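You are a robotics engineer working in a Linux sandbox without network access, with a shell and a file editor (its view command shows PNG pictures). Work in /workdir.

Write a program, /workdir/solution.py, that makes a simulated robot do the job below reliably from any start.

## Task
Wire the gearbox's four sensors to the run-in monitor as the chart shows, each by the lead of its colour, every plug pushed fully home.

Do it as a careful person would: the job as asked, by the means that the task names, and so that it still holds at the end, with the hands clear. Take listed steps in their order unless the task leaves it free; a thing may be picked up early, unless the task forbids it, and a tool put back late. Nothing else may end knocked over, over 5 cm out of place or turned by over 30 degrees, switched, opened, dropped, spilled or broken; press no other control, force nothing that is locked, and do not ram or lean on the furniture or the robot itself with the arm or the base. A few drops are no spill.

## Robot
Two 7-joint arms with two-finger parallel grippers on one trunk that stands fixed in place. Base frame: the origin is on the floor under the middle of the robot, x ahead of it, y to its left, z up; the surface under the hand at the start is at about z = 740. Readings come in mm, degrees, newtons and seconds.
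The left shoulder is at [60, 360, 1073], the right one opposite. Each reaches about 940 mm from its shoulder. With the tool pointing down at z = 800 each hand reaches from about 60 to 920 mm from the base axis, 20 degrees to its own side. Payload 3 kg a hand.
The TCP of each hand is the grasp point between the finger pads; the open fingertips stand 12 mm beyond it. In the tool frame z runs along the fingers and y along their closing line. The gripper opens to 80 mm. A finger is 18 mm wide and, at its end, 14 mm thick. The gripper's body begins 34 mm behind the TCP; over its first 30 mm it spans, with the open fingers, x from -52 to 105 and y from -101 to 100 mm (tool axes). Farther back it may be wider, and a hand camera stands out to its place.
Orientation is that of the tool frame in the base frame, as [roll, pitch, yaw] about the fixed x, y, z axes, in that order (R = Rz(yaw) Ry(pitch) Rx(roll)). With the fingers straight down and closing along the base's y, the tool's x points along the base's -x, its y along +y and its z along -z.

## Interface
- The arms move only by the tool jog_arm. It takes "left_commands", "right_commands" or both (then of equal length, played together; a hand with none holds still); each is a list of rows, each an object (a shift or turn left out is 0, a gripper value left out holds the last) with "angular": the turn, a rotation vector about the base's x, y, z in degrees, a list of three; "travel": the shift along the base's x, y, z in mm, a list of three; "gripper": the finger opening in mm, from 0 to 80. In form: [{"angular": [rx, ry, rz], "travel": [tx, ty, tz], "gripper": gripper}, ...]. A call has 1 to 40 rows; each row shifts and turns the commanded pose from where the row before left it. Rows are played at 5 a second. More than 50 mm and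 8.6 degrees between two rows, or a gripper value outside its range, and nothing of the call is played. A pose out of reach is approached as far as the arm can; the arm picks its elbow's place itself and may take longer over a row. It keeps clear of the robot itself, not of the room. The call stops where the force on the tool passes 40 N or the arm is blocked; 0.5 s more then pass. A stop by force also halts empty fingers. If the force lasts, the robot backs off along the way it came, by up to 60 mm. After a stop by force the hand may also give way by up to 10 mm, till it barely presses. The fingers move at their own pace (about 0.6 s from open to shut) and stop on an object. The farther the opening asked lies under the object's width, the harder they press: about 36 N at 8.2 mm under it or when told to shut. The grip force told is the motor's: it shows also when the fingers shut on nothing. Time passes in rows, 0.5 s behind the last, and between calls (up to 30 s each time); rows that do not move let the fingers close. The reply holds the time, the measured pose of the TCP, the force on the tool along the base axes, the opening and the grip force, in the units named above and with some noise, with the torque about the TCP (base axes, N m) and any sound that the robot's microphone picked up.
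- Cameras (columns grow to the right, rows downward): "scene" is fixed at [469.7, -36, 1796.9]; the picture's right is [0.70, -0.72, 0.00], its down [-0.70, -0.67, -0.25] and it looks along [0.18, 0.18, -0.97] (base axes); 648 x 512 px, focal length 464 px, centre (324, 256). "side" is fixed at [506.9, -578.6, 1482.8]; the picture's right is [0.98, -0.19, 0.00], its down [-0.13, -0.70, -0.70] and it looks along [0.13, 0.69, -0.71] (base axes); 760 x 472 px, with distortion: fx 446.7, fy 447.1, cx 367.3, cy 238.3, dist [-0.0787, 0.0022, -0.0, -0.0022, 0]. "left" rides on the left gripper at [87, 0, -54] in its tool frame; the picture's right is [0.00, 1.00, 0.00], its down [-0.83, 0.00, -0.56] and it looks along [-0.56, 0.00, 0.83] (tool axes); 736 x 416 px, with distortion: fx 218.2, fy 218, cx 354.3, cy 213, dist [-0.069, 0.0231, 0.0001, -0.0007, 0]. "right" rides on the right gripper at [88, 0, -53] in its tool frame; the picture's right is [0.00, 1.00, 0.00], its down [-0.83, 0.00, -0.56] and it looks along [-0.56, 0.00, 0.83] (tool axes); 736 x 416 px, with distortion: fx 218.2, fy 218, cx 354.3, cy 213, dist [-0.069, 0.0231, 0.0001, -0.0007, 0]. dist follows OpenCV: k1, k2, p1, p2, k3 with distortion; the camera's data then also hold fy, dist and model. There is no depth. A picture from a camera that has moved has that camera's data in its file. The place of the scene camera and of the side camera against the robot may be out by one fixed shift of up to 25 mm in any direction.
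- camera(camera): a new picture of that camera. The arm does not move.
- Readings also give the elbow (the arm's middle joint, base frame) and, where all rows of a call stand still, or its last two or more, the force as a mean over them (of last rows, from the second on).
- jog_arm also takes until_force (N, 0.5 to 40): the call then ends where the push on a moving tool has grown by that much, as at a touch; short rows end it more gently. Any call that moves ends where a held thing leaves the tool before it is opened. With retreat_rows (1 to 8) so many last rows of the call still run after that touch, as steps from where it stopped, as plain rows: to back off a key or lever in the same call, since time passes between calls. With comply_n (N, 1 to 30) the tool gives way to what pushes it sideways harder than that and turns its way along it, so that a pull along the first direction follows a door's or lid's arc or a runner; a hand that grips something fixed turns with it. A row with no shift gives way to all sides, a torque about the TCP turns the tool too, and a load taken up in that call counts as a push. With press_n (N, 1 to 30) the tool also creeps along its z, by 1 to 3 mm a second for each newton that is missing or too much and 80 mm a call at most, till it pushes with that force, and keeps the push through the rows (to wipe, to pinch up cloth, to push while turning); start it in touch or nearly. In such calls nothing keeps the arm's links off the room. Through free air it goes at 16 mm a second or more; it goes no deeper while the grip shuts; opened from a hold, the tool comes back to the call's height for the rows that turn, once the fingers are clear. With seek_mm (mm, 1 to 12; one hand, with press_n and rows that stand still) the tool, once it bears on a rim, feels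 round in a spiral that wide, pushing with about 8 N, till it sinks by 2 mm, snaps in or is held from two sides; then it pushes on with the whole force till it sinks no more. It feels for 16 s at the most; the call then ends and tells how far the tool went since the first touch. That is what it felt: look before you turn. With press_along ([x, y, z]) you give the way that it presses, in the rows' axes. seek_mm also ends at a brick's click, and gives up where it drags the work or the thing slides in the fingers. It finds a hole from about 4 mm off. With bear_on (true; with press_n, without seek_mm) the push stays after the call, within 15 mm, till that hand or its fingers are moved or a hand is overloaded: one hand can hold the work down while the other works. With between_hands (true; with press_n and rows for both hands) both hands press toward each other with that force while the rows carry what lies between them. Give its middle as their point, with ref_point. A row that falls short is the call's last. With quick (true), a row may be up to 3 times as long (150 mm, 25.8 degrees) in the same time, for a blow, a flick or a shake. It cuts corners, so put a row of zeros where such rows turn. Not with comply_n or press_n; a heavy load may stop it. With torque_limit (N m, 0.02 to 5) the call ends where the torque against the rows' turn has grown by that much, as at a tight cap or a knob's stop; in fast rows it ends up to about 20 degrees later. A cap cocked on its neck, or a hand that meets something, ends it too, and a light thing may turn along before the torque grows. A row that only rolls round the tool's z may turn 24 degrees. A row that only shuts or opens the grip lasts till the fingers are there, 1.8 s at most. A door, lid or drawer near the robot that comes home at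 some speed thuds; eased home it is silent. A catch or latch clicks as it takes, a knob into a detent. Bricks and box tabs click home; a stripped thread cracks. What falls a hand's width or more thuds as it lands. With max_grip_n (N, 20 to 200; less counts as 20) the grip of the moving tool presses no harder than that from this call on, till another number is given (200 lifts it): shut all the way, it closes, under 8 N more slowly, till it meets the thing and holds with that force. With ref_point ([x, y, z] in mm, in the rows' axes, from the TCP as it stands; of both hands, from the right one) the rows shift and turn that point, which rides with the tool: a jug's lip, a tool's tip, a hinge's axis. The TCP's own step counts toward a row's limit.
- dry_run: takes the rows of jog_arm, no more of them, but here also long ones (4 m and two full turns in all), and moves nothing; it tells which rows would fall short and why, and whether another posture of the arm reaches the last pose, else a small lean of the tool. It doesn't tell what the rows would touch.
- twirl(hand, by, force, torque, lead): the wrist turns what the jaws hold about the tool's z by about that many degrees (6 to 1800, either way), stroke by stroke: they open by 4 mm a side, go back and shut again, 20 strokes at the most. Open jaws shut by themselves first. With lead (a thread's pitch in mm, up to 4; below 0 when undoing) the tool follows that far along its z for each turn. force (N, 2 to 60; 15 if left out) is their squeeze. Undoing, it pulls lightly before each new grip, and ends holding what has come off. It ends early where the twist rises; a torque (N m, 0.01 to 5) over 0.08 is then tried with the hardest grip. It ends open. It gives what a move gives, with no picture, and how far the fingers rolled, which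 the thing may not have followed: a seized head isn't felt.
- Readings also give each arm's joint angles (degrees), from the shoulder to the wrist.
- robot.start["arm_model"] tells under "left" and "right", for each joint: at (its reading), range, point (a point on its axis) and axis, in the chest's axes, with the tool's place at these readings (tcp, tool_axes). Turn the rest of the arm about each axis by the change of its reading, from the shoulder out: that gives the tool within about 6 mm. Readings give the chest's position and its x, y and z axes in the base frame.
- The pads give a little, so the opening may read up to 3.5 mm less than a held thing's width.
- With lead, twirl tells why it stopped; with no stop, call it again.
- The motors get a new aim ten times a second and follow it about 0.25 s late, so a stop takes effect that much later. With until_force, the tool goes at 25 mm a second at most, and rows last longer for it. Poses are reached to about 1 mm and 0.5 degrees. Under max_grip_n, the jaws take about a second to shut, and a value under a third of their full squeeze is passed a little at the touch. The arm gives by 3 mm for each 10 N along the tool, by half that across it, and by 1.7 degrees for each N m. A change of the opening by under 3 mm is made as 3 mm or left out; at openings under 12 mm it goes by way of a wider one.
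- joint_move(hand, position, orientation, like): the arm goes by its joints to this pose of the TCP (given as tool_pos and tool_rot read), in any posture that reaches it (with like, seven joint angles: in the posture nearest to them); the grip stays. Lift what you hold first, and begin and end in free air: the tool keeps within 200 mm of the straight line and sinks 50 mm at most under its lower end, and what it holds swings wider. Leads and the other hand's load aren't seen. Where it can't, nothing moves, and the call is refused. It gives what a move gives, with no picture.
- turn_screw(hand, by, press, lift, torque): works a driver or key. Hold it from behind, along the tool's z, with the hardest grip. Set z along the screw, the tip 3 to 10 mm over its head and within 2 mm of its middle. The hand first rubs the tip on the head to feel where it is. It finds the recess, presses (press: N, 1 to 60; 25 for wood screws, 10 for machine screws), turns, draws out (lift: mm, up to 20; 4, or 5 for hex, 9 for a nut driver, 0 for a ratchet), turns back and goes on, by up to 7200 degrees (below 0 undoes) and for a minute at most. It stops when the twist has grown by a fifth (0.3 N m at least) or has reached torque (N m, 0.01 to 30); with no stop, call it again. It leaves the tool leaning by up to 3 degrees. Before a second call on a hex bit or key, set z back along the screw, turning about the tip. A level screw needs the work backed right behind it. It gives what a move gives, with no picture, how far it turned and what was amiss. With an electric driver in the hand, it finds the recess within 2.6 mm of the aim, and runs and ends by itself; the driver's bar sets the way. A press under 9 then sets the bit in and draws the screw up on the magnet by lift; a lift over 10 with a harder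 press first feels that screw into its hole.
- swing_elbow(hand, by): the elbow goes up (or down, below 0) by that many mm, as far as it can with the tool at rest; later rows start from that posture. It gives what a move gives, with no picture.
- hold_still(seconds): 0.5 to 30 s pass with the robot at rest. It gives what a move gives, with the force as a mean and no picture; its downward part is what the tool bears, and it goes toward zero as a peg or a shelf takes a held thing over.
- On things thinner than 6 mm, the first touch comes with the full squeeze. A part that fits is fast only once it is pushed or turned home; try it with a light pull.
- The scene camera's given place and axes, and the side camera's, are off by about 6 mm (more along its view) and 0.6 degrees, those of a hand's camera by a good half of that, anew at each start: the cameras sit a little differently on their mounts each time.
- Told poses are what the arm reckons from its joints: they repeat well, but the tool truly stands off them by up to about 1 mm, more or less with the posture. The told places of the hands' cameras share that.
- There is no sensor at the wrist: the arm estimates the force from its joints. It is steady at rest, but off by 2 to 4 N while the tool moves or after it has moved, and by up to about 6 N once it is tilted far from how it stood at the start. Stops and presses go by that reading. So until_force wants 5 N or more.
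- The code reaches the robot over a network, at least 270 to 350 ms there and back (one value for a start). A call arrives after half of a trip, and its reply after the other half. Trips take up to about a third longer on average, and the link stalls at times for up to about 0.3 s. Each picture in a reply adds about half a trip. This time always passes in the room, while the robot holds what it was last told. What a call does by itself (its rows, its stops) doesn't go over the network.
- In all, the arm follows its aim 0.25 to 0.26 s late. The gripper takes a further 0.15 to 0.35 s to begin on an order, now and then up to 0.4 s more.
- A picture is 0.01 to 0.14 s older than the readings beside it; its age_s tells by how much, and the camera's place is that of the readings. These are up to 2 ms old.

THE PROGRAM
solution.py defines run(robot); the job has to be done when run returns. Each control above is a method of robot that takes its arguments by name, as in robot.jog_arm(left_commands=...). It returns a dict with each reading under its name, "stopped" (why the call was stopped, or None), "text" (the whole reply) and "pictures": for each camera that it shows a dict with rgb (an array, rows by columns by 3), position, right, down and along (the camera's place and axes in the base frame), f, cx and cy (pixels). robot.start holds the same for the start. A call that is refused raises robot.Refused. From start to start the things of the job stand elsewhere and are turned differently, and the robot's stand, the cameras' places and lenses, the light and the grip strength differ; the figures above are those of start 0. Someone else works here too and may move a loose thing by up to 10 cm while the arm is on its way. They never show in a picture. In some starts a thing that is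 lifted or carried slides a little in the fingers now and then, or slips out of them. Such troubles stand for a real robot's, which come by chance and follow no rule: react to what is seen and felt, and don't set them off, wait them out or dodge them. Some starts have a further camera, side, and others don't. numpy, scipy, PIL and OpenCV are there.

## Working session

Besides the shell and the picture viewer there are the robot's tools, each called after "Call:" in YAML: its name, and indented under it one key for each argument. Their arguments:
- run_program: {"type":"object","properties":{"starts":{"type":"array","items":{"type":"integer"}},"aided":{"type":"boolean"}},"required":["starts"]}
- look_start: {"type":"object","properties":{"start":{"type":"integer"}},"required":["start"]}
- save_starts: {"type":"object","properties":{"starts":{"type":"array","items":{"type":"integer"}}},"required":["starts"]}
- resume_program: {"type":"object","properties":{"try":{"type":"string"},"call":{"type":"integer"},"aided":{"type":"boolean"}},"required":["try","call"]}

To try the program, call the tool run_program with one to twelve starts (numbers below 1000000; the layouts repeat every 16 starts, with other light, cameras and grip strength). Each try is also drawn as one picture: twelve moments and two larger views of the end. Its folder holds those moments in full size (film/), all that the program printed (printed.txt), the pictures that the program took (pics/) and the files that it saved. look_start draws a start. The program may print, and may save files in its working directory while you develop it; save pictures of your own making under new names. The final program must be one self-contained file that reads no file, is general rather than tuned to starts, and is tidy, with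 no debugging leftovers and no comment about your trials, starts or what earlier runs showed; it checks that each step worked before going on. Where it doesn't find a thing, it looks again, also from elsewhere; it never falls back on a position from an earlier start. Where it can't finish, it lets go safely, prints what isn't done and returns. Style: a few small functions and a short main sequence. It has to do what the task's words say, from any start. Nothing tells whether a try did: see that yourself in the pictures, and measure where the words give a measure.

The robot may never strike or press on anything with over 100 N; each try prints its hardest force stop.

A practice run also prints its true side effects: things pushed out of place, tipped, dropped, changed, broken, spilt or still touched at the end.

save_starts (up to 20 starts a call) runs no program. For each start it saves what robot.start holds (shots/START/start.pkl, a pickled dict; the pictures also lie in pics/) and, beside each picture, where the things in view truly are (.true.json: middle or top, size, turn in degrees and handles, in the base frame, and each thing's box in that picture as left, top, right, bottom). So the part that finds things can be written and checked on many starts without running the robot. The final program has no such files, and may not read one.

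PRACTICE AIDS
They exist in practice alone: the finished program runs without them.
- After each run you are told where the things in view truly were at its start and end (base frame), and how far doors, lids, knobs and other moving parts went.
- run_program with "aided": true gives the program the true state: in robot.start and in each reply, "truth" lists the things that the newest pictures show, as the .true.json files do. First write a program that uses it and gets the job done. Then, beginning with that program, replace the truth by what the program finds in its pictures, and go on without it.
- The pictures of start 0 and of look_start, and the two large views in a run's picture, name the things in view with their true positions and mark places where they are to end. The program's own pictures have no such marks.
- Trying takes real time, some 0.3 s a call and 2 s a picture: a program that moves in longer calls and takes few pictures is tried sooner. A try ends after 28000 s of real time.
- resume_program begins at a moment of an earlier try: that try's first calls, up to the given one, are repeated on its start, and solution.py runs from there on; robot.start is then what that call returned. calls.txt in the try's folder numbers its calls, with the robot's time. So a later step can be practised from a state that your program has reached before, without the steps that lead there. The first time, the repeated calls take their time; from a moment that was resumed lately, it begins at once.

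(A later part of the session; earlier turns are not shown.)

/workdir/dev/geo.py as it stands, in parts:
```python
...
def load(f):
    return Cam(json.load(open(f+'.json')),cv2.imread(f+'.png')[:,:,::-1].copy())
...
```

```bash
cd /workdir && cat dev/p3.py
```

```text
# ---------------------------------------------------------------- planning

@functools.cache
def grasp_kinds():
    """Ways to take a lying plug, as poses in its own frame, with their openings and costs.

    Jaws that close askew turn the plug into line.  Only a low grasp from behind on the
    rear of the body will do for plugging in; the others serve to move it to a better place.
    """
    kinds = []
    for skew, flip, (tilt, lift), back in itertools.product(
            range(-70, 71, 10), (0, 180), ((30, 0), (20, 0), (10, 0), (0, 0), (0, 4)), (3, 11, 22, ON_CORD)):
        direct = back == 11 and not flip and tilt > 0
        if (back == 11 and not direct) or (back > 11 and (lift or abs(skew) > (60 if back == ON_CORD else 30))):
            continue
        slant, lean = np.radians([abs(skew), tilt])
        opening = min(OPEN, 2 * (12 + 9 * np.sin(slant)) / np.cos(slant))
        height = 12 * np.cos(lean) + 9 * np.sin(lean) + 0.8 + lift
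        cost = abs(skew) / 12 + abs(tilt - 20) / 20 + flip / 60 + (0 if direct else MOVE_COST + back / 4)
        behind = back - 2 * (direct and abs(skew) > 10)
        kinds.append((pose_of([-behind, 0, height - PLUG_RADIUS], skew + flip, tilt), opening, cost, direct, lift))
    poses, openings, costs, direct, lifts = map(np.array, zip(*kinds))
    hands = np.concatenate([placed([pose], opening) for pose, opening in zip(poses, openings)])
    ahead = np.where(poses[:, 0] > BODY[0][0], PIN_TIP - 3 - poses[:, 0], 0) * np.where(poses[:, 3] > 90, -1, 1)
    pins = np.array([pose[:3] * [1, 1, 0] + length * way(pose[3]) for pose, length in zip(poses, ahead)])
    hands = np.concatenate([hands, pins[:, None]], 1)
    swept = np.array([pose[:3] + grid(np.linspace(-9, 9, 4), np.linspace(-1, 1, 31) * (opening / 2 + 14))
                      @ [way(pose[3]), way(pose[3] + 90)] for pose, opening in zip(poses, openings)])
    return SimpleNamespace(poses=poses, openings=openings, costs=costs, direct=direct, hands=hands, swept=swept,
                           on_cord=poses[:, 0] == -ON_CORD, snag=(openings + 28) * np.where(lifts > 0, 0.8, 3.0))


def from_plug(plug, points):
    return plug.centre + points @ [way(plug.heading), way(plug.heading + 90), UP]


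def grasp_pose(plug, kind):
    local = grasp_kinds().poses[kind]
    return pose_of(from_plug(plug, local[:3]), wrap(plug.heading + local[3]), local[4])


def plugs_in(end):
    """Which kinds of grasp let the hand push the plug home in this end's socket."""
    kinds = grasp_kinds()
    return kinds.direct & np.isin(kinds.poses[:, 4], end.unit.tilts)


def room_costs(site, plug, *colours):
    """The cost of each kind of grasp: infinite without room, high where cords of other colours are caught."""
    kinds = grasp_kinds()
    cords = site.other_cords(*colours)[site.cells(from_plug(plug, kinds.swept))].mean(1)
    return np.where(site.clearance(from_plug(plug, kinds.hands)) >= 0, kinds.costs + cords * kinds.snag, np.inf)


def grasp_costs(site, end, plug=None, gone=None):
    costs = room_costs(site, plug or end.plug, end.colour, gone)
    return costs + end.failures + MOVE_COST * (grasp_kinds().direct & ~plugs_in(end))


def outward_of(end, point):
    """How far a point is before this end's unit, and how far beyond its socket toward the arm's side."""
    offset = point - end.at([0, 0, 0])
    return -offset @ way(end.unit.yaw), offset @ way(end.unit.yaw + 90) * OUTWARD[end.arm.side]


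def cover(end, point):
    """How much this end's cord, once it is plugged in, is apt to get in the way of a plug at the point."""
    before, beyond = outward_of(end, point)
    return np.interp(beyond, [-220, -60, -30, 35, 55], [0, 5, 14, 14, 0]) * np.interp(before, [240, 340], [1, 0])


def effort(site, ends, end, after=None):
    """The cost of the best grasp on an end, as things lie or after another end is plugged in."""
    site = site.among(ends, end, after).plus(seated=[after] if after else [])
    gone = after.colour if after and after.unit is end.unit else None
    return min(grasp_costs(site, end, gone=gone).min(), HOPELESS)


def harm(site, ends, first, other):
    """How much worse it gets for a lying plug if another is plugged in before it."""
    if first is other:
        return 0.0
    place = other.plug.centre
    exposed = np.interp(outward_of(other, place)[0], [30, 110], [2, 0]) + np.interp(
        abs(place[1] - site.middle[1]), [150, 350], [0.6, 0])
    drag = max(np.linalg.norm(place - first.at([-80, 0, -40])) - LEAD_REACH, 0) / 5 if other is first.partner else 0
    return effort(site, ends, other, first) - effort(site, ends, other) + cover(first, place) + drag + exposed


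def next_step(site, ends):
    """Which end to take next, and whether to 'plug' it in, 'move' it aside, or 'drag' it out by its cord.

    The order of plugging is the one that does the waiting plugs least harm; one that would still
    suffer more than it costs to move it is moved first.
    """
    lying = [end for end in ends if end.plug]
    now = np.array([effort(site, ends, end) for end in lying])
    stuck = [end for end in ends if end.state == 'loose' and end.drags < 4
             and (not end.plug or grasp_costs(site, end).min() >= HOPELESS or now.min() >= HOPELESS)]
    if stuck:
        return min(stuck, key=lambda end: end.drags), 'drag'
    if not lying or now.min() >= HOPELESS:
        raise Trouble('no loose plug is seen where a hand can take it')
    harms = np.array([[harm(site, ends, first, other) for other in lying] for first in lying])
    turns = np.array(list(itertools.permutations(range(len(lying)))))
    suffered = ((turns[:, :, None] < turns[:, None, :]) * harms).sum(1)
    moving = np.where(now < HOPELESS, [MOVE_COST * 3 ** end.moves for end in lying], np.inf)
    opening = now[turns.argmin(1)]
    best = (np.minimum(suffered, moving).sum(1) + opening / 20 + 1000 * (opening >= HOPELESS)).argmin()
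    excess = suffered[best] - moving
    return (lying[excess.argmax()], 'move') if excess.max() > 0 else (lying[turns[best].argmin()], 'plug')


def route(site, start, goal, opening, floor):
    """Poses from over start to over goal that clear the map, rising to floor mm over the bench."""
    length = np.linalg.norm((goal - start)[:2])
    shares = np.linspace(0, 1, int(max(length / 30, np.abs(goal - start)[3:].max() / 7)) + 2)
    poses = start + np.outer(shares, goal - start)
    needed = poses[:, 2] - site.plus(margin=12).clearance(placed(poses, opening))
    lowest = np.maximum(poses[:, 2], site.level + np.minimum(floor, 40 + shares * length))
    poses[:, 2] = ndimage.maximum_filter1d(np.maximum(needed, lowest), 3)
    return poses


def travel(arm, site, goal, floor=90.0, grip=None):
    """Rise, cross over and come down on the goal, feeling the way where there is little room."""
    opening = max(arm.reading('width'), grip or 0)
    poses = route(site, arm.pose(), goal, opening, floor)
    if poses[0, 2] > arm.pose()[2] + 2:
        arm.move(poses[0], step=20)
    arm.move(*poses[1:], grip=grip)
    if site.plus(margin=8).clearance(placed([goal], opening))[0] > 0:
        arm.move(goal, step=20)
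    elif arm.feel(goal, step=5) > 4:
        raise Trouble(f'the {arm.side} hand has met something on its way down')


def can_travel(arm, site, goal, opening, *then):
    """Whether the arm gets there with some turn of the wrist to spare."""
    poses = route(site, arm.pose(), goal, opening, 90.0)
    spare = [0, 0, 0, 8 * np.sign(goal[3]), 0]
    return arm.reaches(poses[0], *(pose + spare for pose in (poses[-1], goal, *then)))


def cheapest_grasp(arm, site, plug, costs):
    """The cheapest kind of grasp that the arm can reach; None if there is none."""
    refused = []
    for kind in np.argsort(costs)[:np.isfinite(costs).sum()]:
        pose = grasp_pose(plug, kind)
        if any(pose[3] * yaw > 0 and abs(pose[3]) >= abs(yaw) for yaw in refused):
            continue
        if can_travel(arm, site, raised(pose, HOVER), grasp_kinds().openings[kind], pose):
            return kind
        refused.append(pose[3])
    return None


# ---------------------------------------------------------------- handling plugs

@dataclass
class Hold:
    """A plug in the fingers: its middle from the TCP (ahead, left, up) with the hand at this tilt."""
    offset: np.ndarray
    tilt: float
    flipped: bool = False
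    fit_to_plug: bool = True

    def pose_for(self, centre, heading):
        """The hand's pose that puts the plug level at this place."""
        yaw = wrap(heading + 180 * self.flipped)
        return pose_of(centre - self.offset @ [way(yaw), way(yaw + 90), UP], yaw, self.tilt)


def close_on(arm, pose, opening):
    """Come down on a grasp from above and shut the fingers.  Returns by how much they stayed high."""
    arm.move(raised(pose, HOVER), grip=opening, step=15)
    short = arm.feel(raised(pose, 16), step=5)
    short = arm.feel(pose) if short < 3 else short + 16
    if short > 5:
        raise Trouble(f'the {arm.side} fingers do not get down to their grasp')
    if not EMPTY < arm.grip(0) < 20:
        arm.grip(opening)
        raise Trouble(f'the {arm.side} fingers have no proper hold')
    return short


def pick(site, ends, end, for_plugging):
    """Look at the plug from close by, take it, and check that the fingers hold it."""
    arm, kinds, site = end.arm, grasp_kinds(), site.among(ends, end)
    extra = 0 if for_plugging else MOVE_COST * plugs_in(end)
    kind = cheapest_grasp(arm, site, end.plug, grasp_costs(site, end) + extra)
    if kind is None:
        end.failures = end.failures + HOPELESS / 2
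        raise Trouble(f'the {end} is out of reach')
    difference = np.abs(kinds.poses - kinds.poses[kind])
    alike = (difference[:, 3] <= 10) & (difference[:, :3].max(1) < 4)
    end.failures = end.failures + 6.0 * alike + 6.0
    travel(arm, site.plus(lying=[end.plug]), raised(grasp_pose(end.plug, kind), HOVER), grip=kinds.openings[kind])
    plug = fit_lying(Sight(arm.look(), end.colour, ends), end.plug)
    costs = np.where(alike, grasp_costs(site, end, plug), np.inf) + MOVE_COST * (kinds.direct != kinds.direct[kind])
    if plug.fit < 0.8 or np.linalg.norm(plug.centre - end.plug.centre) > 15 or np.isinf(costs.min()):
        raise Trouble(f'the {end} is not lying as it was seen')
    kind = kind if np.isfinite(costs[kind]) else costs.argmin()
    short = close_on(arm, grasp_pose(plug, kind), kinds.openings[kind])
    behind, _, _, turn, tilt = kinds.poses[kind]
    flipped = abs(turn) > 90
    offset = np.array([behind * (1 if flipped else -1), 0, plug.centre[2] - arm.pose()[2]])
    clean = abs(arm.reading('width') - HELD_WIDTH) < 1.3 and short < 2.5
    if outward_of(end, arm.pose()[:3])[0] < 55:
        arm.move(raised(arm.pose(), 12) - [*(15 * way(end.unit.yaw)), 0, 0])
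    return Hold(offset, tilt, flipped, bool(plugs_in(end)[kind] and clean))


def distance_to_line(point, start, stop):
    share = np.clip((point - start) @ (stop - start) / np.sum((stop - start) ** 2), 0, 1)
    return np.linalg.norm((start + share * (stop - start) - point)[:2])


def free_places(site, ends, end, hold):
    """Hand poses for laying a held plug where it can wait and then be taken cleanly, the best first."""
    unit, partner, side = end.unit, end.partner, OUTWARD[end.arm.side]
    site, others = site.among(ends, end), [other for other in ends if other is not end]
    later = site.plus(seated=others)
    room = ndimage.distance_transform_edt((site.other_cords(end.colour) < 0.4) & (site.heights == 0)) * site.CELL
    socket = partner.at([-80, 0, -40])
    anchor = partner.plug.centre if partner.plug else socket
    places = []
    for spot in unit.at(grid(np.arange(-260, -100, 10), side * np.arange(-60, 281, 20), [PLUG_RADIUS])):
        lead = spot - anchor
        heading = side * np.clip(abs(np.degrees(np.arctan2(lead[1], lead[0]))), 60, 90)
        pose = hold.pose_for(spot, heading)
        retake = pose_of(spot - 11 * way(heading) + 8.2 * UP, heading, 30)
        too_far = max(np.linalg.norm(spot - socket) - LEAD_REACH, 0)
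        if (too_far and partner.state != 'loose') or site.clearance(placed([raised(pose, 1)], 30))[0] < 0:
            continue
        crowding = np.clip(34 - room[site.cells(spot + np.outer([-20, -8, 5], way(heading)))], 0, None).mean()
        covered = sum(cover(other, spot) / (1 + (outward_of(end, other.at([0, 0, 0]))[1] > 0))
                      for other in others if other.state == 'loose')
        covering = sum(max(30 - distance_to_line(other.plug.centre, spot, anchor), 0)
                       for other in others if other.plug and other is not partner)
        drag = max(np.linalg.norm(lead) - LEAD_LENGTH, 0) / np.interp(outward_of(partner, anchor)[0], [40, 90], [2, 15])
        cramped = later.clearance(placed([retake], 24))[0] < 0
        places.append((crowding + covered + covering / 3 + drag + too_far / 10 + 30 * cramped
                       + np.linalg.norm(spot - end.plug.centre) / 40, pose))
    return [pose for _, pose in sorted(places, key=lambda place: place[0])]


def lay_down(site, ends, end, hold):
    arm, around = end.arm, site.among(ends, end)
    for pose, turn in itertools.product(free_places(site, ends, end, hold)[:30:3], (0, 15, 30)):
        goal = pose - [0, 0, 0, turn * np.sign(pose[3]), 0]
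        if around.clearance(placed([raised(goal, 1)], 30))[0] >= 0 and can_travel(arm, around, goal, RELEASE):
            travel(arm, around, raised(goal, 20), floor=60)
            arm.feel(raised(goal, 1))
            arm.grip(RELEASE)
            end.moves, end.failures = end.moves + 1, 0.0
            return
    raise Trouble(f'there is no free place for the {end}')


def cord_grasp(site, arms, chain, colour):
    """The arm, pose and opening that take a cord most cleanly near the start of its chain, and the length to there."""
    kinds = grasp_kinds()
    lengths = np.cumsum(np.linalg.norm(np.diff(chain, axis=0), axis=1))
    options = []
    for before, spot, after, length in zip(chain, chain[1:], chain[2:], lengths):
        heading = np.degrees(np.arctan2(*(before - after)[1::-1]))
        handle = Plug(np.array([*spot[:2], site.level + PLUG_RADIUS]) + ON_CORD * way(heading), heading)
        costs = np.where(kinds.on_cord, room_costs(site, handle, colour), np.inf)
        options.append((costs.min() + length / 50, handle, costs, length))
    for _, handle, costs, length in sorted(options, key=lambda option: option[0])[:6]:
        arm = arms[int(handle.centre[1] < site.middle[1])]
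        if (kind := cheapest_grasp(arm, site, handle, costs)) is not None:
            return arm, grasp_pose(handle, kind), kinds.openings[kind], length
    raise Trouble(f'the {colour} cord is nowhere free to be taken')


def drag_out(site, posts, ends, end):
    """Draw a plug that is hidden or out of the fingers' reach away from the units by its cord."""
    end.drags, partner, site = end.drags + 1, end.partner, site.among(ends)
    if end.plug:
        chain = trace_cord(site, end.colour, end.plug.centre)
    elif partner.plug or partner.state != 'loose':
        chain = trace_cord(site, end.colour, partner.plug.centre if partner.plug else partner.at([-50, 0, -40]))[::-1]
    else:
        raise Trouble(f'the {end.colour} lead is not seen')
    arm, pose, opening, length = cord_grasp(site, [arm for arm, _ in posts], chain, end.colour)
    make_room(posts, arm)
    travel(arm, site, raised(pose, HOVER), grip=opening)
    close_on(arm, pose, opening)
    reach = length + 30 + 30 * end.drags
    back = np.clip(chain[0, 0] - site.middle[0] + 290, 0, 0.95 * reach)
    across = np.sqrt(reach ** 2 - back ** 2) * np.sign(pose[1] - chain[0, 1])
    goal = pose_of([chain[0, 0] - back, chain[0, 1] + across, pose[2] + 14], pose[3] / 2, pose[4])
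    travel(arm, site, goal, floor=45)
    arm.grip(RELEASE)
    end.failures = 0.0


def snapped(reply):
    return 'snap' in str(reply.get('heard'))


def push_home(end):
    """Push the held plug on along the socket, a little faster the second time.  True if it is heard to snap in."""
    arm, axis = end.arm, way(end.unit.yaw)
    for step in (1.5, 3.0):
        room = min(outward_of(end, arm.pose()[:3])[0] - 8, 21)
        if room > step and snapped(arm.jog([{'travel': (step * axis).tolist()}] * int(room / step), until_force=36)):
            return True
    return False


def leave(end):
    """Let go of a plug in its socket and draw back."""
    arm, axis = end.arm, way(end.unit.yaw)
    end.state, end.plug, end.failures = 'home', None, 0.0
    arm.grip(RELEASE)
    arm.move(raised(arm.pose(), 30) - [*(8 * axis), 0, 0], step=10)
    arm.move(pose_of(end.at([-55, 0, 125]), end.unit.yaw, 15))


def plug_in(site, ends, end, hold):
    """Carry the held plug to its socket, feel the pin in and push it home.  False if it stays in the fingers."""
    arm, axis = end.arm, way(end.unit.yaw)
    ready = hold.pose_for(end.at([-PIN_TIP - 20, 0, 0.5]), end.unit.yaw)
    travel(arm, site.among(ends, end), ready - [*(25 * axis), 0, 0])
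    for spiral in (3, 6):
        arm.move(ready)
        arm.move(ready)
        if abs(arm.reading('width') - HELD_WIDTH) > 1.5:
            return False
        if snapped(arm.jog([{}] * 5, press_n=30, seek_mm=spiral, press_along=axis.tolist())) or push_home(end):
            leave(end)
            return True
        arm.jog([{'travel': (-4 * axis).tolist()}] * 7)
    return False


def press_again(site, end):
    """Take hold of a plug that stands out of its socket and push it home."""
    arm, hold = end.arm, Hold(np.array([11.0, 0.0, -8.2]), 30.0)
    pose = hold.pose_for(end.at([-SEATED - end.gap, 0, 1]), end.unit.yaw)
    end.pushes += 1
    travel(arm, site, raised(pose, HOVER), grip=RELEASE + 4)
    close_on(arm, pose, RELEASE + 4)
    arm.taken_at = None
    push_home(end)
    leave(end)


# ---------------------------------------------------------------- the job

def lookout(arm, unit, shift=(0, 0)):
    return pose_of(unit.at([-126 + shift[0], (100 + shift[1]) * OUTWARD[arm.side], 270]), unit.yaw, -12)


def make_room(posts, worker):
    for arm, unit in posts:
        if arm is not worker:
            arm.move(lookout(arm, unit, (0, 150)))


def rest(arm, site, pose):
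    """Bring the empty hand to a pose high over the bench, in an easy posture."""
    try:
        travel(arm, site, pose, grip=OPEN)
    except Trouble:
        arm.move(raised(arm.pose(), max(pose[2] - arm.pose()[2], 0)))
    if np.abs(arm.reading('joint angles') - arm.easy_joints).max() > 90 or np.abs(arm.pose() - pose).max() > 5:
        arm.unwind(pose)


def survey(posts, ends, shift):
    """Look down on the bench with both hands, and note where each loose plug lies."""
    site, views = Site(ends), []
    for arm, unit in posts:
        rest(arm, site, lookout(arm, unit, shift))
    for arm, unit in posts:
        views.append(View(arm.picture(), arm.mount))
        arm.bench = views[-1].bench
    for colour in COLOURS:
        loose = [end for end in ends if end.colour == colour and end.state == 'loose']
        plugs = sorted(find_plugs(site, views, ends, colour)[:len(loose)], key=lambda plug: -plug.centre[1])
        if len(plugs) == 1 and len(loose) == 2 and plugs[0].centre[1] < site.middle[1]:
            loose.reverse()
        for end in ends:
            if end.colour == colour:
                end.plug = dict(zip(loose, plugs)).get(end)
    return site


def inspect(posts, ends, shift):
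    """Look closely at each unit's sockets, and note which plugs are home."""
    for arm, unit in posts:
        travel(arm, Site(ends), pose_of(unit.at([-45, shift[1] / 4, 165]), unit.yaw, 10), grip=OPEN)
        view = arm.look()
        for end in ends:
            if end.unit is unit:
                end.gap = gap_of(view, end)
                end.state = 'loose' if end.gap is None else 'started' if end.gap > 2.5 + end.pushes else 'home'
        arm.move(lookout(arm, unit))


def let_go(arm, site):
    """Put back what the hand holds where it took it, open the fingers a little and rise clear."""
    if arm.taken_at is not None and arm.reading('width') > EMPTY:
        with contextlib.suppress(Trouble):
            travel(arm, site, raised(arm.taken_at, 6), floor=60)
    if arm.taken_at is not None or arm.reading('width') < RELEASE - 2:
        arm.grip(max(RELEASE, arm.reading('width') + 6))
    if arm.pose()[2] < site.level + 150:
        arm.feel(raised(arm.pose(), 50), step=5)


def work(posts, ends, site):
    """Do the next thing that is needed."""
    started = [end for end in ends if end.state == 'started']
    end, action = (started[0], 'press') if started else next_step(site, ends)
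    if action == 'drag':
        return drag_out(site, posts, ends, end)
    make_room(posts, end.arm)
    if action == 'press':
        return press_again(site, end)
    hold = pick(site, ends, end, action == 'plug')
    if not (action == 'plug' and hold.fit_to_plug and plug_in(site, ends, end, hold)):
        lay_down(site, ends, end, hold)


def wire(robot, posts, ends):
    """Work till all plugs are seen to be home.  After any trouble, look at everything afresh from elsewhere."""
    shifts = itertools.cycle(((0, 0), (-50, 90), (30, -60)))
    shift, doubt = next(shifts), False
    for _ in range(ROUNDS):
        try:
            if doubt or all(end.state == 'home' for end in ends):
                inspect(posts, ends, shift)
                if all(end.state == 'home' for end in ends):
                    return
            site = survey(posts, ends, shift)
            if not doubt and any(end.state == 'loose' and not end.plug for end in ends):
                raise Trouble('a loose plug is not seen')
            doubt = False
            work(posts, ends, site)
        except (Trouble, robot.Refused) as trouble:
            print(f'Trying again: {trouble}')
            shift, doubt = next(shifts), True
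            for arm, _ in posts:
                let_go(arm, Site(ends))


def run(robot):
    arms = [Arm(robot, side) for side in OUTWARD]
    posts = list(zip(arms, new_units()))
    for arm in reversed(arms):
        arm.calibrate()
    for arm, unit in posts:
        locate(arm, unit)
        arm.move(lookout(arm, unit))
        arm.easy_joints = arm.reading('joint angles')
    ends = []
    for colour, sockets in {'red': (0, 2), 'blue': (1, 0), 'yellow': (2, 3), 'green': (3, 1)}.items():
        first, second = (End(colour, arm, unit, index) for (arm, unit), index in zip(posts, sockets))
        first.partner, second.partner = second, first
        ends += [first, second]
    wire(robot, posts, ends)
    print([str(end) for end in ends if end.state != 'home'])
```

```bash
cd /workdir && cat dev/p2.py; cat dev/build.sh; cat dev/dbg.py; cat solution.py | tail -50
```

```text
# ---------------------------------------------------------------- seeing plugs

def unit_mask(view, ends):
    """Where the units and the plugs in them are seen: the gearbox is blue, one socket brass."""
    boxes = [unit.at(grid([front - 2, back], [middle - half - 2, middle + half + 2], [10 if front else 30, height + 2]))
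             for unit in {end.unit for end in ends} for front, back, middle, half, height in unit.blocks if height > 20]
    boxes += [end.at(grid([-42, 0], [-10, 10], [-9, 9])) for end in ends if end.state != 'loose']
    mask = np.zeros(view.rgb.shape[:2], np.uint8)
    for corners in boxes:
        cv2.fillConvexPoly(mask, cv2.convexHull(view.pixels(corners).astype(np.int32)), 1)
    return mask > 0


class Sight:
    """How plainly each pixel shows a lead's colour, and where other leads or the ends' units may hide it."""

    def __init__(self, view, colour, ends=()):
        hue, strength = COLOURS[colour]
        hues, saturation, self.light = cv2.split(cv2.cvtColor(view.rgb / view.bench, cv2.COLOR_RGB2HSV))
        vivid = saturation * self.light / (self.light + 0.1)
        near = np.clip((28 - np.abs(wrap(hues - hue))) / 10, 0, 1)
        units = unit_mask(view, ends)
        self.view = view
        self.layer = near * np.clip((vivid - 0.08) / (strength - 0.16), 0, 1) * ~units
        self.hidden = units | ndimage.binary_dilation((vivid > 0.3) & (near == 0)) & (self.layer < 0.7)
        self.maybe = np.maximum(self.layer, 0.4 * self.hidden)


def outline_distance(view, centre, axis, part, pixels):
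    """How far the pixels lie outside the outline of a round part of a plug."""
    side = np.cross(UP, axis)
    angles = np.arange(12) * np.pi / 6
    ring = np.outer(np.cos(angles), side) + np.outer(np.sin(angles), np.cross(axis, side))
    rims = np.concatenate([centre + along * axis + radius * ring for along, radius in part])
    corners = cv2.convexHull(view.pixels(rims).astype(np.float32))[:, 0]
    edges = np.roll(corners, -1, 0) - corners
    normals = edges[:, ::-1] * [1, -1] / (np.linalg.norm(edges, axis=1, keepdims=True) + 1e-9)
    return (pixels @ normals.T - (corners * normals).sum(1)).max(-1)


def plug_match(sight, place):
    """A function that tells, from 0 to 1, how well a plug near this place explains the picture."""
    view = sight.view
    column, row = view.pixels(place)
    reach = 38 * view.focal[0] / np.linalg.norm(place - view.place)
    height, width = sight.layer.shape
    pixels = grid(np.arange(max(int(column - reach), 0), min(int(column + reach), width)),
                  np.arange(max(int(row - reach), 0), min(int(row + reach), height)))
    seen, hidden = (layer[pixels[:, 1], pixels[:, 0]] for layer in (sight.layer, sight.hidden))

    def match(centre, axis):
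        outside = outline_distance(view, centre, axis, BODY, pixels)
        body = np.clip(0.5 - outside / 1.5, 0, 1)
        weight = np.clip(4 - outside, 0, 1) * np.where(hidden, 0.2, 1)
        if (view.place - centre) @ axis < BODY[0][0]:
            weight = weight * np.clip(outline_distance(view, centre, axis, BOOT, pixels), 0, 1)
        return 2 * (weight * body * seen).sum() / ((weight * (body ** 2 + seen ** 2)).sum() + 1e-6)

    return match


@dataclass(eq=False)
class Plug:
    centre: np.ndarray
    heading: float
    fit: float = 0.0


def fit_lying(sight, plug):
    """The plug on the bench that best explains the picture, starting from a guess."""
    match = plug_match(sight, plug.centre)
    (x, y, heading), fit = climb(lambda p: match(np.array([p[0], p[1], plug.centre[2]]), way(p[2])),
                                 [*plug.centre[:2], plug.heading], [3, 3, 10])
    return Plug(np.array([x, y, plug.centre[2]]), wrap(heading), fit)


def about(sight, layer, centre, headings, along, across):
    """A layer's values on a level grid round the centre, for each heading."""
    offsets = grid(along, across) @ np.array([[way(h), way(h + 90)] for h in headings])
    return sight.view.read(layer, centre + offsets).reshape(len(headings), len(along), len(across))


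def runs_on(sight, centre, headings):
    """From 0 to 2, how much of the colour is seen where a plug has its black boot and its bare pin."""
    return sum(about(sight, sight.layer, centre, headings, along, np.arange(-6, 7, 2)).max(2).mean(1)
               for along in ([-19, -21], [14, 18, 22, 26]))


def likeness(sight, centre, headings):
    """For each heading, how much a coloured body, a black boot and a cord are seen in line."""
    def at(layer, along, across):
        return about(sight, layer, centre, headings, along, across)

    body = at(sight.maybe, [-11, -7, -3, 1, 5], [-4, 0, 4]).mean((1, 2))
    beside = at(sight.layer, [-11, -3, 5], [-12, 12]).mean((1, 2))
    cord = at(sight.layer, [-30, -35, -40], np.arange(-8, 9, 2)).max(2).mean(1)
    boot = at(sight.light, [-18, -20, -22], [0]).mean((1, 2)) / (np.median(at(sight.light, [-20], [-14, 14])) + 0.01)
    return body - beside / 2 - 0.3 * runs_on(sight, centre, headings) + 0.4 * cord + 0.4 * np.clip(1 - boot, 0, 1)


def guess_lying(sight, spot):
    """The likeliest plug whose body is seen at this spot; its fit is its likeness."""
    headings = np.arange(-180, 180, 15)
    guesses = [(likeness(sight, spot + shift, headings), spot + shift) for shift in grid([-5, 0, 5], [-5, 0, 5], [0])]
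    scores, centre = max(guesses, key=lambda guess: guess[0].max())
    return Plug(centre, headings[scores.argmax()], scores.max())


def confirm_lying(sight, guess):
    """The guess fitted to the picture, either way round; its fit is low if it is only a stretch of cord."""
    plug = fit_lying(sight, guess)
    turned = Plug(plug.centre + sum(BODY[k][0] for k in (0, 1)) * way(plug.heading), wrap(plug.heading + 180), plug.fit)
    plug = max(plug, turned, key=lambda plug: likeness(sight, plug.centre, [plug.heading])[0])
    strayed = np.linalg.norm(plug.centre - guess.centre) > 16
    return Plug(plug.centre, plug.heading, plug.fit - 0.25 * runs_on(sight, plug.centre, [plug.heading])[0] - strayed)


def gap_of(view, end):
    """How far the plug seen in this end's socket is short of home; None if there is none."""
    match, axis = plug_match(Sight(view, end.colour), end.at([-24, 0, 0])), way(end.unit.yaw)
    (gap, aside), fit = climb(lambda p: match(end.at([-SEATED - p[0], p[1], 1]), axis), [2, 0], [3, 1])
    return gap if fit > 0.75 and -6 < gap < 14 and abs(aside) < 6 else None


# ---------------------------------------------------------------- the bench map

def hand_points(opening):
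    """Points on the parts of the hand that can meet something, in the tool frame."""
    fingers = [grid(np.linspace(-9, 9, 5), side * (opening / 2 + np.linspace(0, thick, 5)), [z])
               for z, thick in ((12, 14), (0, 16), (-15, 21), (-30, 26)) for side in (-1, 1)]
    body = [grid([x], np.linspace(-101, 101, 26), [z])
            for x, z in ((-20, -34), (0, -34), (20, -34), (-31, -55), (31, -55), (-31, -100), (31, -100))]
    cameras = [grid([x], np.linspace(-24, 24, 7), [z])
               for x, z in ((-28, -45), (-40, -45), (-52, -45), (-52, -82), (50, -62), (74, -63), (81, -54),
                            (88, -43), (95, -48), (103, -52), (110, -57), (96, -79))]
    wrist = [np.array([60 * way(angle) + z * UP for angle in range(0, 360, 15)]) for z in (-130, -200)]
    return np.concatenate(fingers + body + cameras + wrist)


def placed(poses, opening):
    """The hand's points at each of these poses."""
    poses = np.asarray(poses)
    axes = np.array([tool_axes(*pose[3:]).T for pose in poses])
    return poses[:, None, :3] + hand_points(opening) @ axes


class Site:
    """A map of the bench: the heights of what the hands must not touch, and where the cords lie."""
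    CELL = 2.0

    def __init__(self, ends):
        units = {end.unit for end in ends}
        self.middle = np.mean([unit.origin for unit in units], 0)
        self.level = self.middle[2]
        self.corner = self.middle[:2] - [400, 620]
        self.heights = np.zeros((330, 620), np.float32)
        self.cords = {}
        for unit in units:
            for front, back, centre, half, height in [*unit.blocks, (120, 300, 0, 600, 150)]:
                self.add(unit.at(grid([front - 4, back + 4], [centre - half - 4, centre + half + 4], [0])), height + 4)
        self.heights = self.plus(seated=[end for end in ends if end.state != 'loose']).heights

    def cells(self, points):
        index = np.rint((points[..., :2] - self.corner) / self.CELL).astype(int)
        return tuple(np.clip(index[..., k], 0, self.heights.shape[k] - 1) for k in (0, 1))

    def points(self, height):
        rows, columns = self.heights.shape
        flat = grid(np.arange(rows), np.arange(columns)) * self.CELL + self.corner
        return np.c_[flat, np.full(len(flat), self.level + height)].reshape(rows, columns, 3)

    def add(self, corners, height):
        outline = cv2.convexHull(np.stack(self.cells(corners)[::-1], -1).astype(np.int32))
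        block = cv2.fillConvexPoly(np.zeros_like(self.heights), outline, float(height))
        self.heights = np.maximum(self.heights, block)

    def plus(self, lying=(), seated=(), margin=0):
        """A copy with these plugs lying about, these ends plugged in, and everything grown by a margin."""
        site = copy.copy(self)
        for plug in lying:
            frame = [way(plug.heading), way(plug.heading + 90)]
            site.add(plug.centre + grid([-24, 25], [-9, 9]) @ frame, 2 * PLUG_RADIUS + 1)
        for end in seated:
            site.add(end.at(grid([-58, 0], [-9, 9], [0])), SOCKET_HEIGHT + 9)
        if margin:
            site.heights = ndimage.maximum_filter(site.heights, int(2 * margin / self.CELL) + 1) + margin
        return site

    def among(self, ends, *without):
        """A copy with all loose plugs on it but those of the given ends."""
        return self.plus(lying=[end.plug for end in ends if end.plug and end not in without])

    def clearance(self, points):
        """How far the lowest of each set of points is above what is under it."""
        return (points[..., 2] - self.level - self.heights[self.cells(points)]).min(-1)

    def other_cords(self, *colours):
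        return np.max([cords for other, cords in self.cords.items() if other not in colours], 0)


def peaks(layer, least, apart):
    """The cells of a map's high spots, the highest first."""
    layer, cells = layer.copy(), []
    while len(cells) < 80 and layer.max() > least:
        row, column = np.unravel_index(layer.argmax(), layer.shape)
        cv2.circle(layer, (int(column), int(row)), round(apart / Site.CELL), 0.0, -1)
        cells.append((row, column))
    return cells


def find_plugs(site, views, ends, colour):
    """The plugs of this colour seen lying on the bench, the surest first.  Maps its cord as well."""
    points = site.points(PLUG_RADIUS - 1)
    nearest = np.argmin([np.linalg.norm(points - view.place, axis=-1) for view in views], 0)
    sights = [Sight(view, colour, ends) for view in views]
    seen = np.choose(nearest, [cv2.remap(sight.layer, sight.view.pixels(points).astype(np.float32), None,
                                         cv2.INTER_LINEAR) for sight in sights])
    site.cords[colour] = seen = seen * (cv2.blur(seen, (31, 31)) < 0.35)
    cells = peaks(cv2.GaussianBlur(seen, (0, 0), 2.5) * (site.heights < 60), 0.22, 22)
    guesses = [(guess_lying(sights[nearest[cell]], points[cell] + UP), sights[nearest[cell]]) for cell in cells]
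    plugs = []
    for guess, sight in sorted(guesses, key=lambda guess: -guess[0].fit)[:5]:
        plug = confirm_lying(sight, guess)
        if plug.fit > 0.74 and all(np.linalg.norm(plug.centre - other.centre) > 12 for other in plugs):
            plugs.append(plug)
    return sorted(plugs, key=lambda plug: -plug.fit)


def trace_cord(site, colour, start):
    """Points along a cord, a finger's width apart, in order from the end near start."""
    points = site.points(PLUG_RADIUS)
    spots = [points[cell] for cell in peaks(cv2.GaussianBlur(site.cords[colour], (0, 0), 1.0), 0.2, 14)]
    chain = [start]
    while spots:
        distances = np.linalg.norm((spots - chain[-1])[:, :2], axis=1)
        if distances.min() > 90:
            break
        chain.append(spots.pop(distances.argmin()))
    return np.array(chain)
cd /workdir; cat dev/p1.py dev/p2.py dev/p3.py > dev/core.py; if [ "$1" = final ]; then cp dev/core.py solution.py; else cat dev/core.py dev/dbg.py > solution.py; fi


# ======== development logging
import pickle, time, inspect as _inspect
np.set_printoptions(suppress=True, precision=1, linewidth=170)
LOG = []; TRUTH = [None]; DETAIL = open('detail.txt', 'w'); STEPS = []
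def D(*a):
    print(*a, file=DETAIL, flush=True)
def _picture(self):
    r = self.robot.camera(camera=self.side); TRUTH[0] = r.get('truth')
    pic = r['pictures'][self.side]
    tag = [f.function for f in _inspect.stack()[1:5] if f.function not in ('look', 'wrapped')][0]
    LOG.append(dict(tag=tag, side=self.side, pic=pic, tcp=self.reading('tool_pos'), axes=self.axes(), mount=self.mount.copy(), bench=self.bench, truth=r.get('truth'), n=len(LOG), joints=self.reading('joint angles')))
    return pic
Arm.picture = _picture
_jog = Arm.jog
def _j(self, rows, **o):
    if 'seek_mm' in o and TRUTH[0] is not None:
        self.picture(); LOG[-1].update(tag='ready'); ts = [t for t in TRUTH[0] if 'plug' in t['name']]
        t = min(ts, key=lambda t: np.linalg.norm(t['centre'] - self.pose()[:3])) if ts else None
        D(f'   ready pic{len(LOG) - 1}', t and (t['centre'] - self.pose()[:3], t['centre'], t.get('tilt')), self.reading('joint angles').round().astype(int).tolist())
    r = _jog(self, rows, **o)
    if r.get('heard') or (r['stopped']) or 'seek_mm' in o or 'out of reach' in r['text']:
        extra = [l for l in r['text'].split('\n') if not l.startswith(('left_', 'right_', 'chest', 'time', 'stops so', 'left joints', 'right joints'))]
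        extra = [e.split('; the commanded pose')[0].replace('the force on the tool', 'force').replace(f' ({self.side} hand)', '').replace(f'the {self.side} tool went since the first touch:', 'went').replace('it sank and bears again, or is held from two sides', 'sank').replace('changed by as much as was asked', 'rose')[:130] for e in extra]
        D('     jog', self.side[0], r['time'], o.get('seek_mm') and 'seek' or o.get('until_force'), self.pose(), self.reading('wrist_force'), self.reading('width'), extra)
    return r
Arm.jog = _j
_un = Arm.unwind
def _u(self, pose):
    a = self.reading('joint angles').round().astype(int).tolist(); _un(self, pose); STEPS.append('U')
    D('   unwind', self.side, a, self.reading('joint angles').round().astype(int).tolist(), self.reply['stopped'])
Arm.unwind = _u
def spy(name, after):
    f = globals()[name]
    def wrapped(*a, **k):
        r = f(*a, **k); after(r, *a, **k); return r
    globals()[name] = wrapped
def rel(end, p): return str(((p - end.unit.origin)[:2] * [1, OUTWARD[end.arm.side]]).round().astype(int).tolist()).replace(' ', '')
def nm(e): return e.colour[0] + e.unit.name[0]
spy('survey', lambda r, posts, ends, shift: D(f't={max(a.reply["time"] for a, _ in posts)} pic{len(LOG) - 2}', ' '.join(nm(x) + (f'{rel(x, x.plug.centre)}{x.plug.heading:.0f}' if x.plug else ':' + x.state) for x in ends if x.state != 'home')))
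spy('next_step', lambda r, site, ends: (D('  ->', r[1], nm(r[0])), STEPS.append(nm(r[0]) + ('' if r[1] == 'plug' else ':' + r[1]))))
spy('cheapest_grasp', lambda k, arm, site, plug, costs: D('   grasp', None if k is None else (grasp_kinds().poses[k].tolist(), round(float(costs[k]), 1))))
spy('pick', lambda h, site, ends, end, f: (D('   hold', h.offset, h.fit_to_plug, end.arm.reading('width')), h.fit_to_plug or not f or STEPS.append('m')))
spy('cord_grasp', lambda r, site, arms, chain, c: D('   cord', r[0].side, r[1], round(r[3]), len(chain)))
spy('drag_out', lambda r, site, posts, ends, end: D('   dragged', [a.pose() for a, _ in posts if a.pose()[2] < 900]))
spy('plug_in', lambda r, *a: r or (D('   NOT IN'), STEPS.append('nosnap')))
spy('press_again', lambda r, site, end: (D('   pressed', nm(end)), STEPS.append(nm(end) + ':press')))
spy('inspect', lambda r, posts, ends, shift: D(f'   inspect pic{len(LOG) - 2}', ' '.join(f'{nm(e)}:{e.gap:.1f}' for e in ends if e.gap is not None)))
spy('lay_down', lambda r, site, ends, end, hold: D('   laid', rel(end, end.arm.pose()[:3]), end.arm.pose()[2:]))
_Ti = Trouble.__init__
def _ti(self, *a): _Ti(self, *a); D('   TROUBLE', str(a[0])[:110]); STEPS.append('T')
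Trouble.__init__ = _ti
_run = run; _print = print
def print(*a, **k):
    if 'file' in k or not str(a[0]).startswith('Trying'): _print(*a, **k)
def run(robot):
    try: _run(robot)
    finally:
        pickle.dump(LOG, open('log.pkl', 'wb')); print(' '.join(STEPS))
    span = np.linspace(-reach, reach, 23)
    shifts = grid(span, span, [-2, 0, 2])
    scores = np.array([fit(shifts, turn).mean(-1) for turn in (-4, 0, 4)])
    starts = [[*shifts[k], 4 * t - 4] for t, k in enumerate(scores.argmax(1))]
    best, _ = max((climb(lambda x: fit(x[:3], x[3]).mean(), start, [1, 1, 1, 1]) for start in starts),
                  key=lambda found: found[1])
    each = np.sort(fit(best[:3], best[3]))
    if each[1] < 0.6 or each[0] < 0.2 or abs(best[2]) > 6:
        return False
    unit.origin, unit.yaw = unit.origin + best[:3], unit.yaw + best[3]
    return True


def locate(arm, unit):
    """Find a unit from above, then measure its sockets from two nearer places."""
    for x, y in ((430, 200), (480, 80), (380, 320), (530, 260)):
        arm.move(pose_of([x, y * OUTWARD[arm.side], 1060], 0, 15), grip=OPEN)
        if not find_housing(unit, arm.look()):
            continue
        arm.move(pose_of(unit.at([-95, 0, 115]), unit.yaw, 30))
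        if not find_sockets(unit, arm.look(), 22):
            continue
        arm.move(pose_of(unit.at([-45, 0, 90]), unit.yaw, 30))
        found = find_sockets(unit, arm.look(), 3)
        arm.move(pose_of(unit.at([-95, 0, 150]), unit.yaw, 20))
        if found:
            return
    raise Trouble(f'the {unit.name} is not found')

import pickle
def run(robot):
    arms = [Arm(robot, side) for side in OUTWARD]
    posts = list(zip(arms, new_units())); out = {}
    for arm in reversed(arms):
        arm.calibrate()
    for arm, unit in reversed(posts):
        locate(arm, unit)
        arm.move(pose_of(unit.at([-80, 0, 150]), unit.yaw, 36))
        out[unit.name] = (arm.picture(), arm.mount, unit.origin, unit.yaw)
        arm.move(pose_of(unit.at([-126, 250 * OUTWARD[arm.side], 270]), unit.yaw, -12))
        out[arm.side] = View(arm.picture()).bench
    arm, unit = posts[0]
    for k, (u, v, h, t) in enumerate([(-40, -155, 270, 62), (-60, -100, 300, 56)]):
        try:
            arm.move(pose_of(unit.at([u, v, h]), unit.yaw, t))
        except Trouble as e:
            print(k, e, arm.pose())
        out['chart%d' % k] = (arm.picture(), arm.mount)
        print(arm.reading('joint angles').round())
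    pickle.dump(out, open('chart.pkl', 'wb'))
```

```bash
cd /workdir && sh dev/build.sh && cat > dev/t21.py <<'E'
import pickle,sys,cv2,numpy as np
s=sys.argv[1]
d=pickle.load(open(f'runs/021_start{s}/chart.pkl','rb'))
ims=[np.asarray(d[k][0]['rgb']) for k in ('gearbox','monitor','chart0','chart1')]
im=np.vstack([np.hstack(ims[:2]),np.hstack(ims[2:])])
cv2.imwrite('v/a.png',im[...,::-1])
E
python3 dev/t21.py 23
```

```text
(no output)
```

View /workdir/v/a.png

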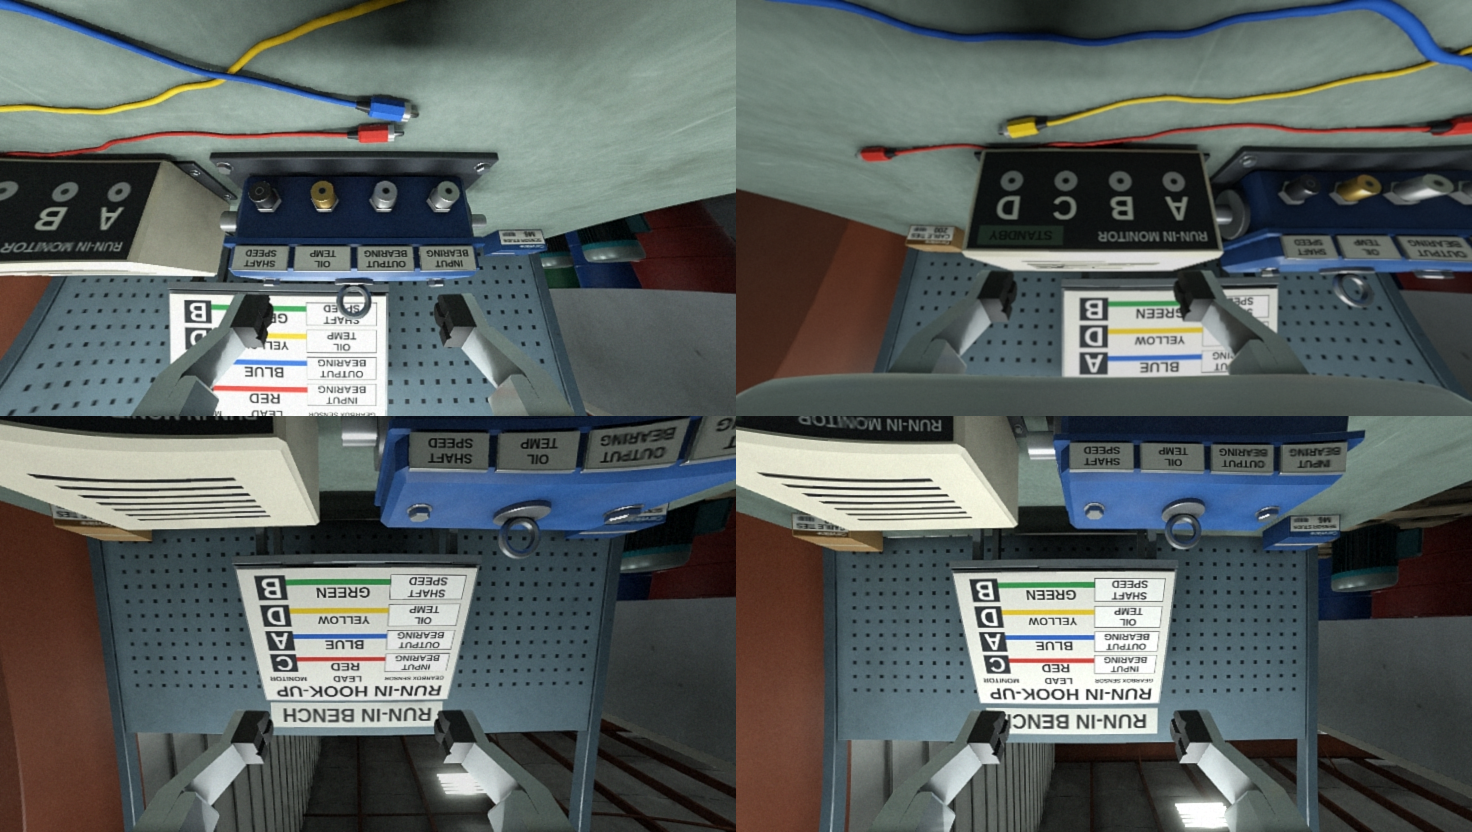

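```bash
cd /workdir && cat > dev/t21.py <<'E'
import pickle,sys,cv2,numpy as np
rows=[]
for s in (24,28,29,39,40):
    d=pickle.load(open(f'runs/021_start{s}/chart.pkl','rb'))
    ims=[np.asarray(d[k][0]['rgb'])[::-1,::-1][60:400,120:600] for k in ('gearbox','monitor','chart1')]
    rows.append(np.hstack(ims))
cv2.imwrite('v/a.png',np.vstack(rows)[...,::-1])
E
python3 dev/t21.py
```

```text
(no output)
```

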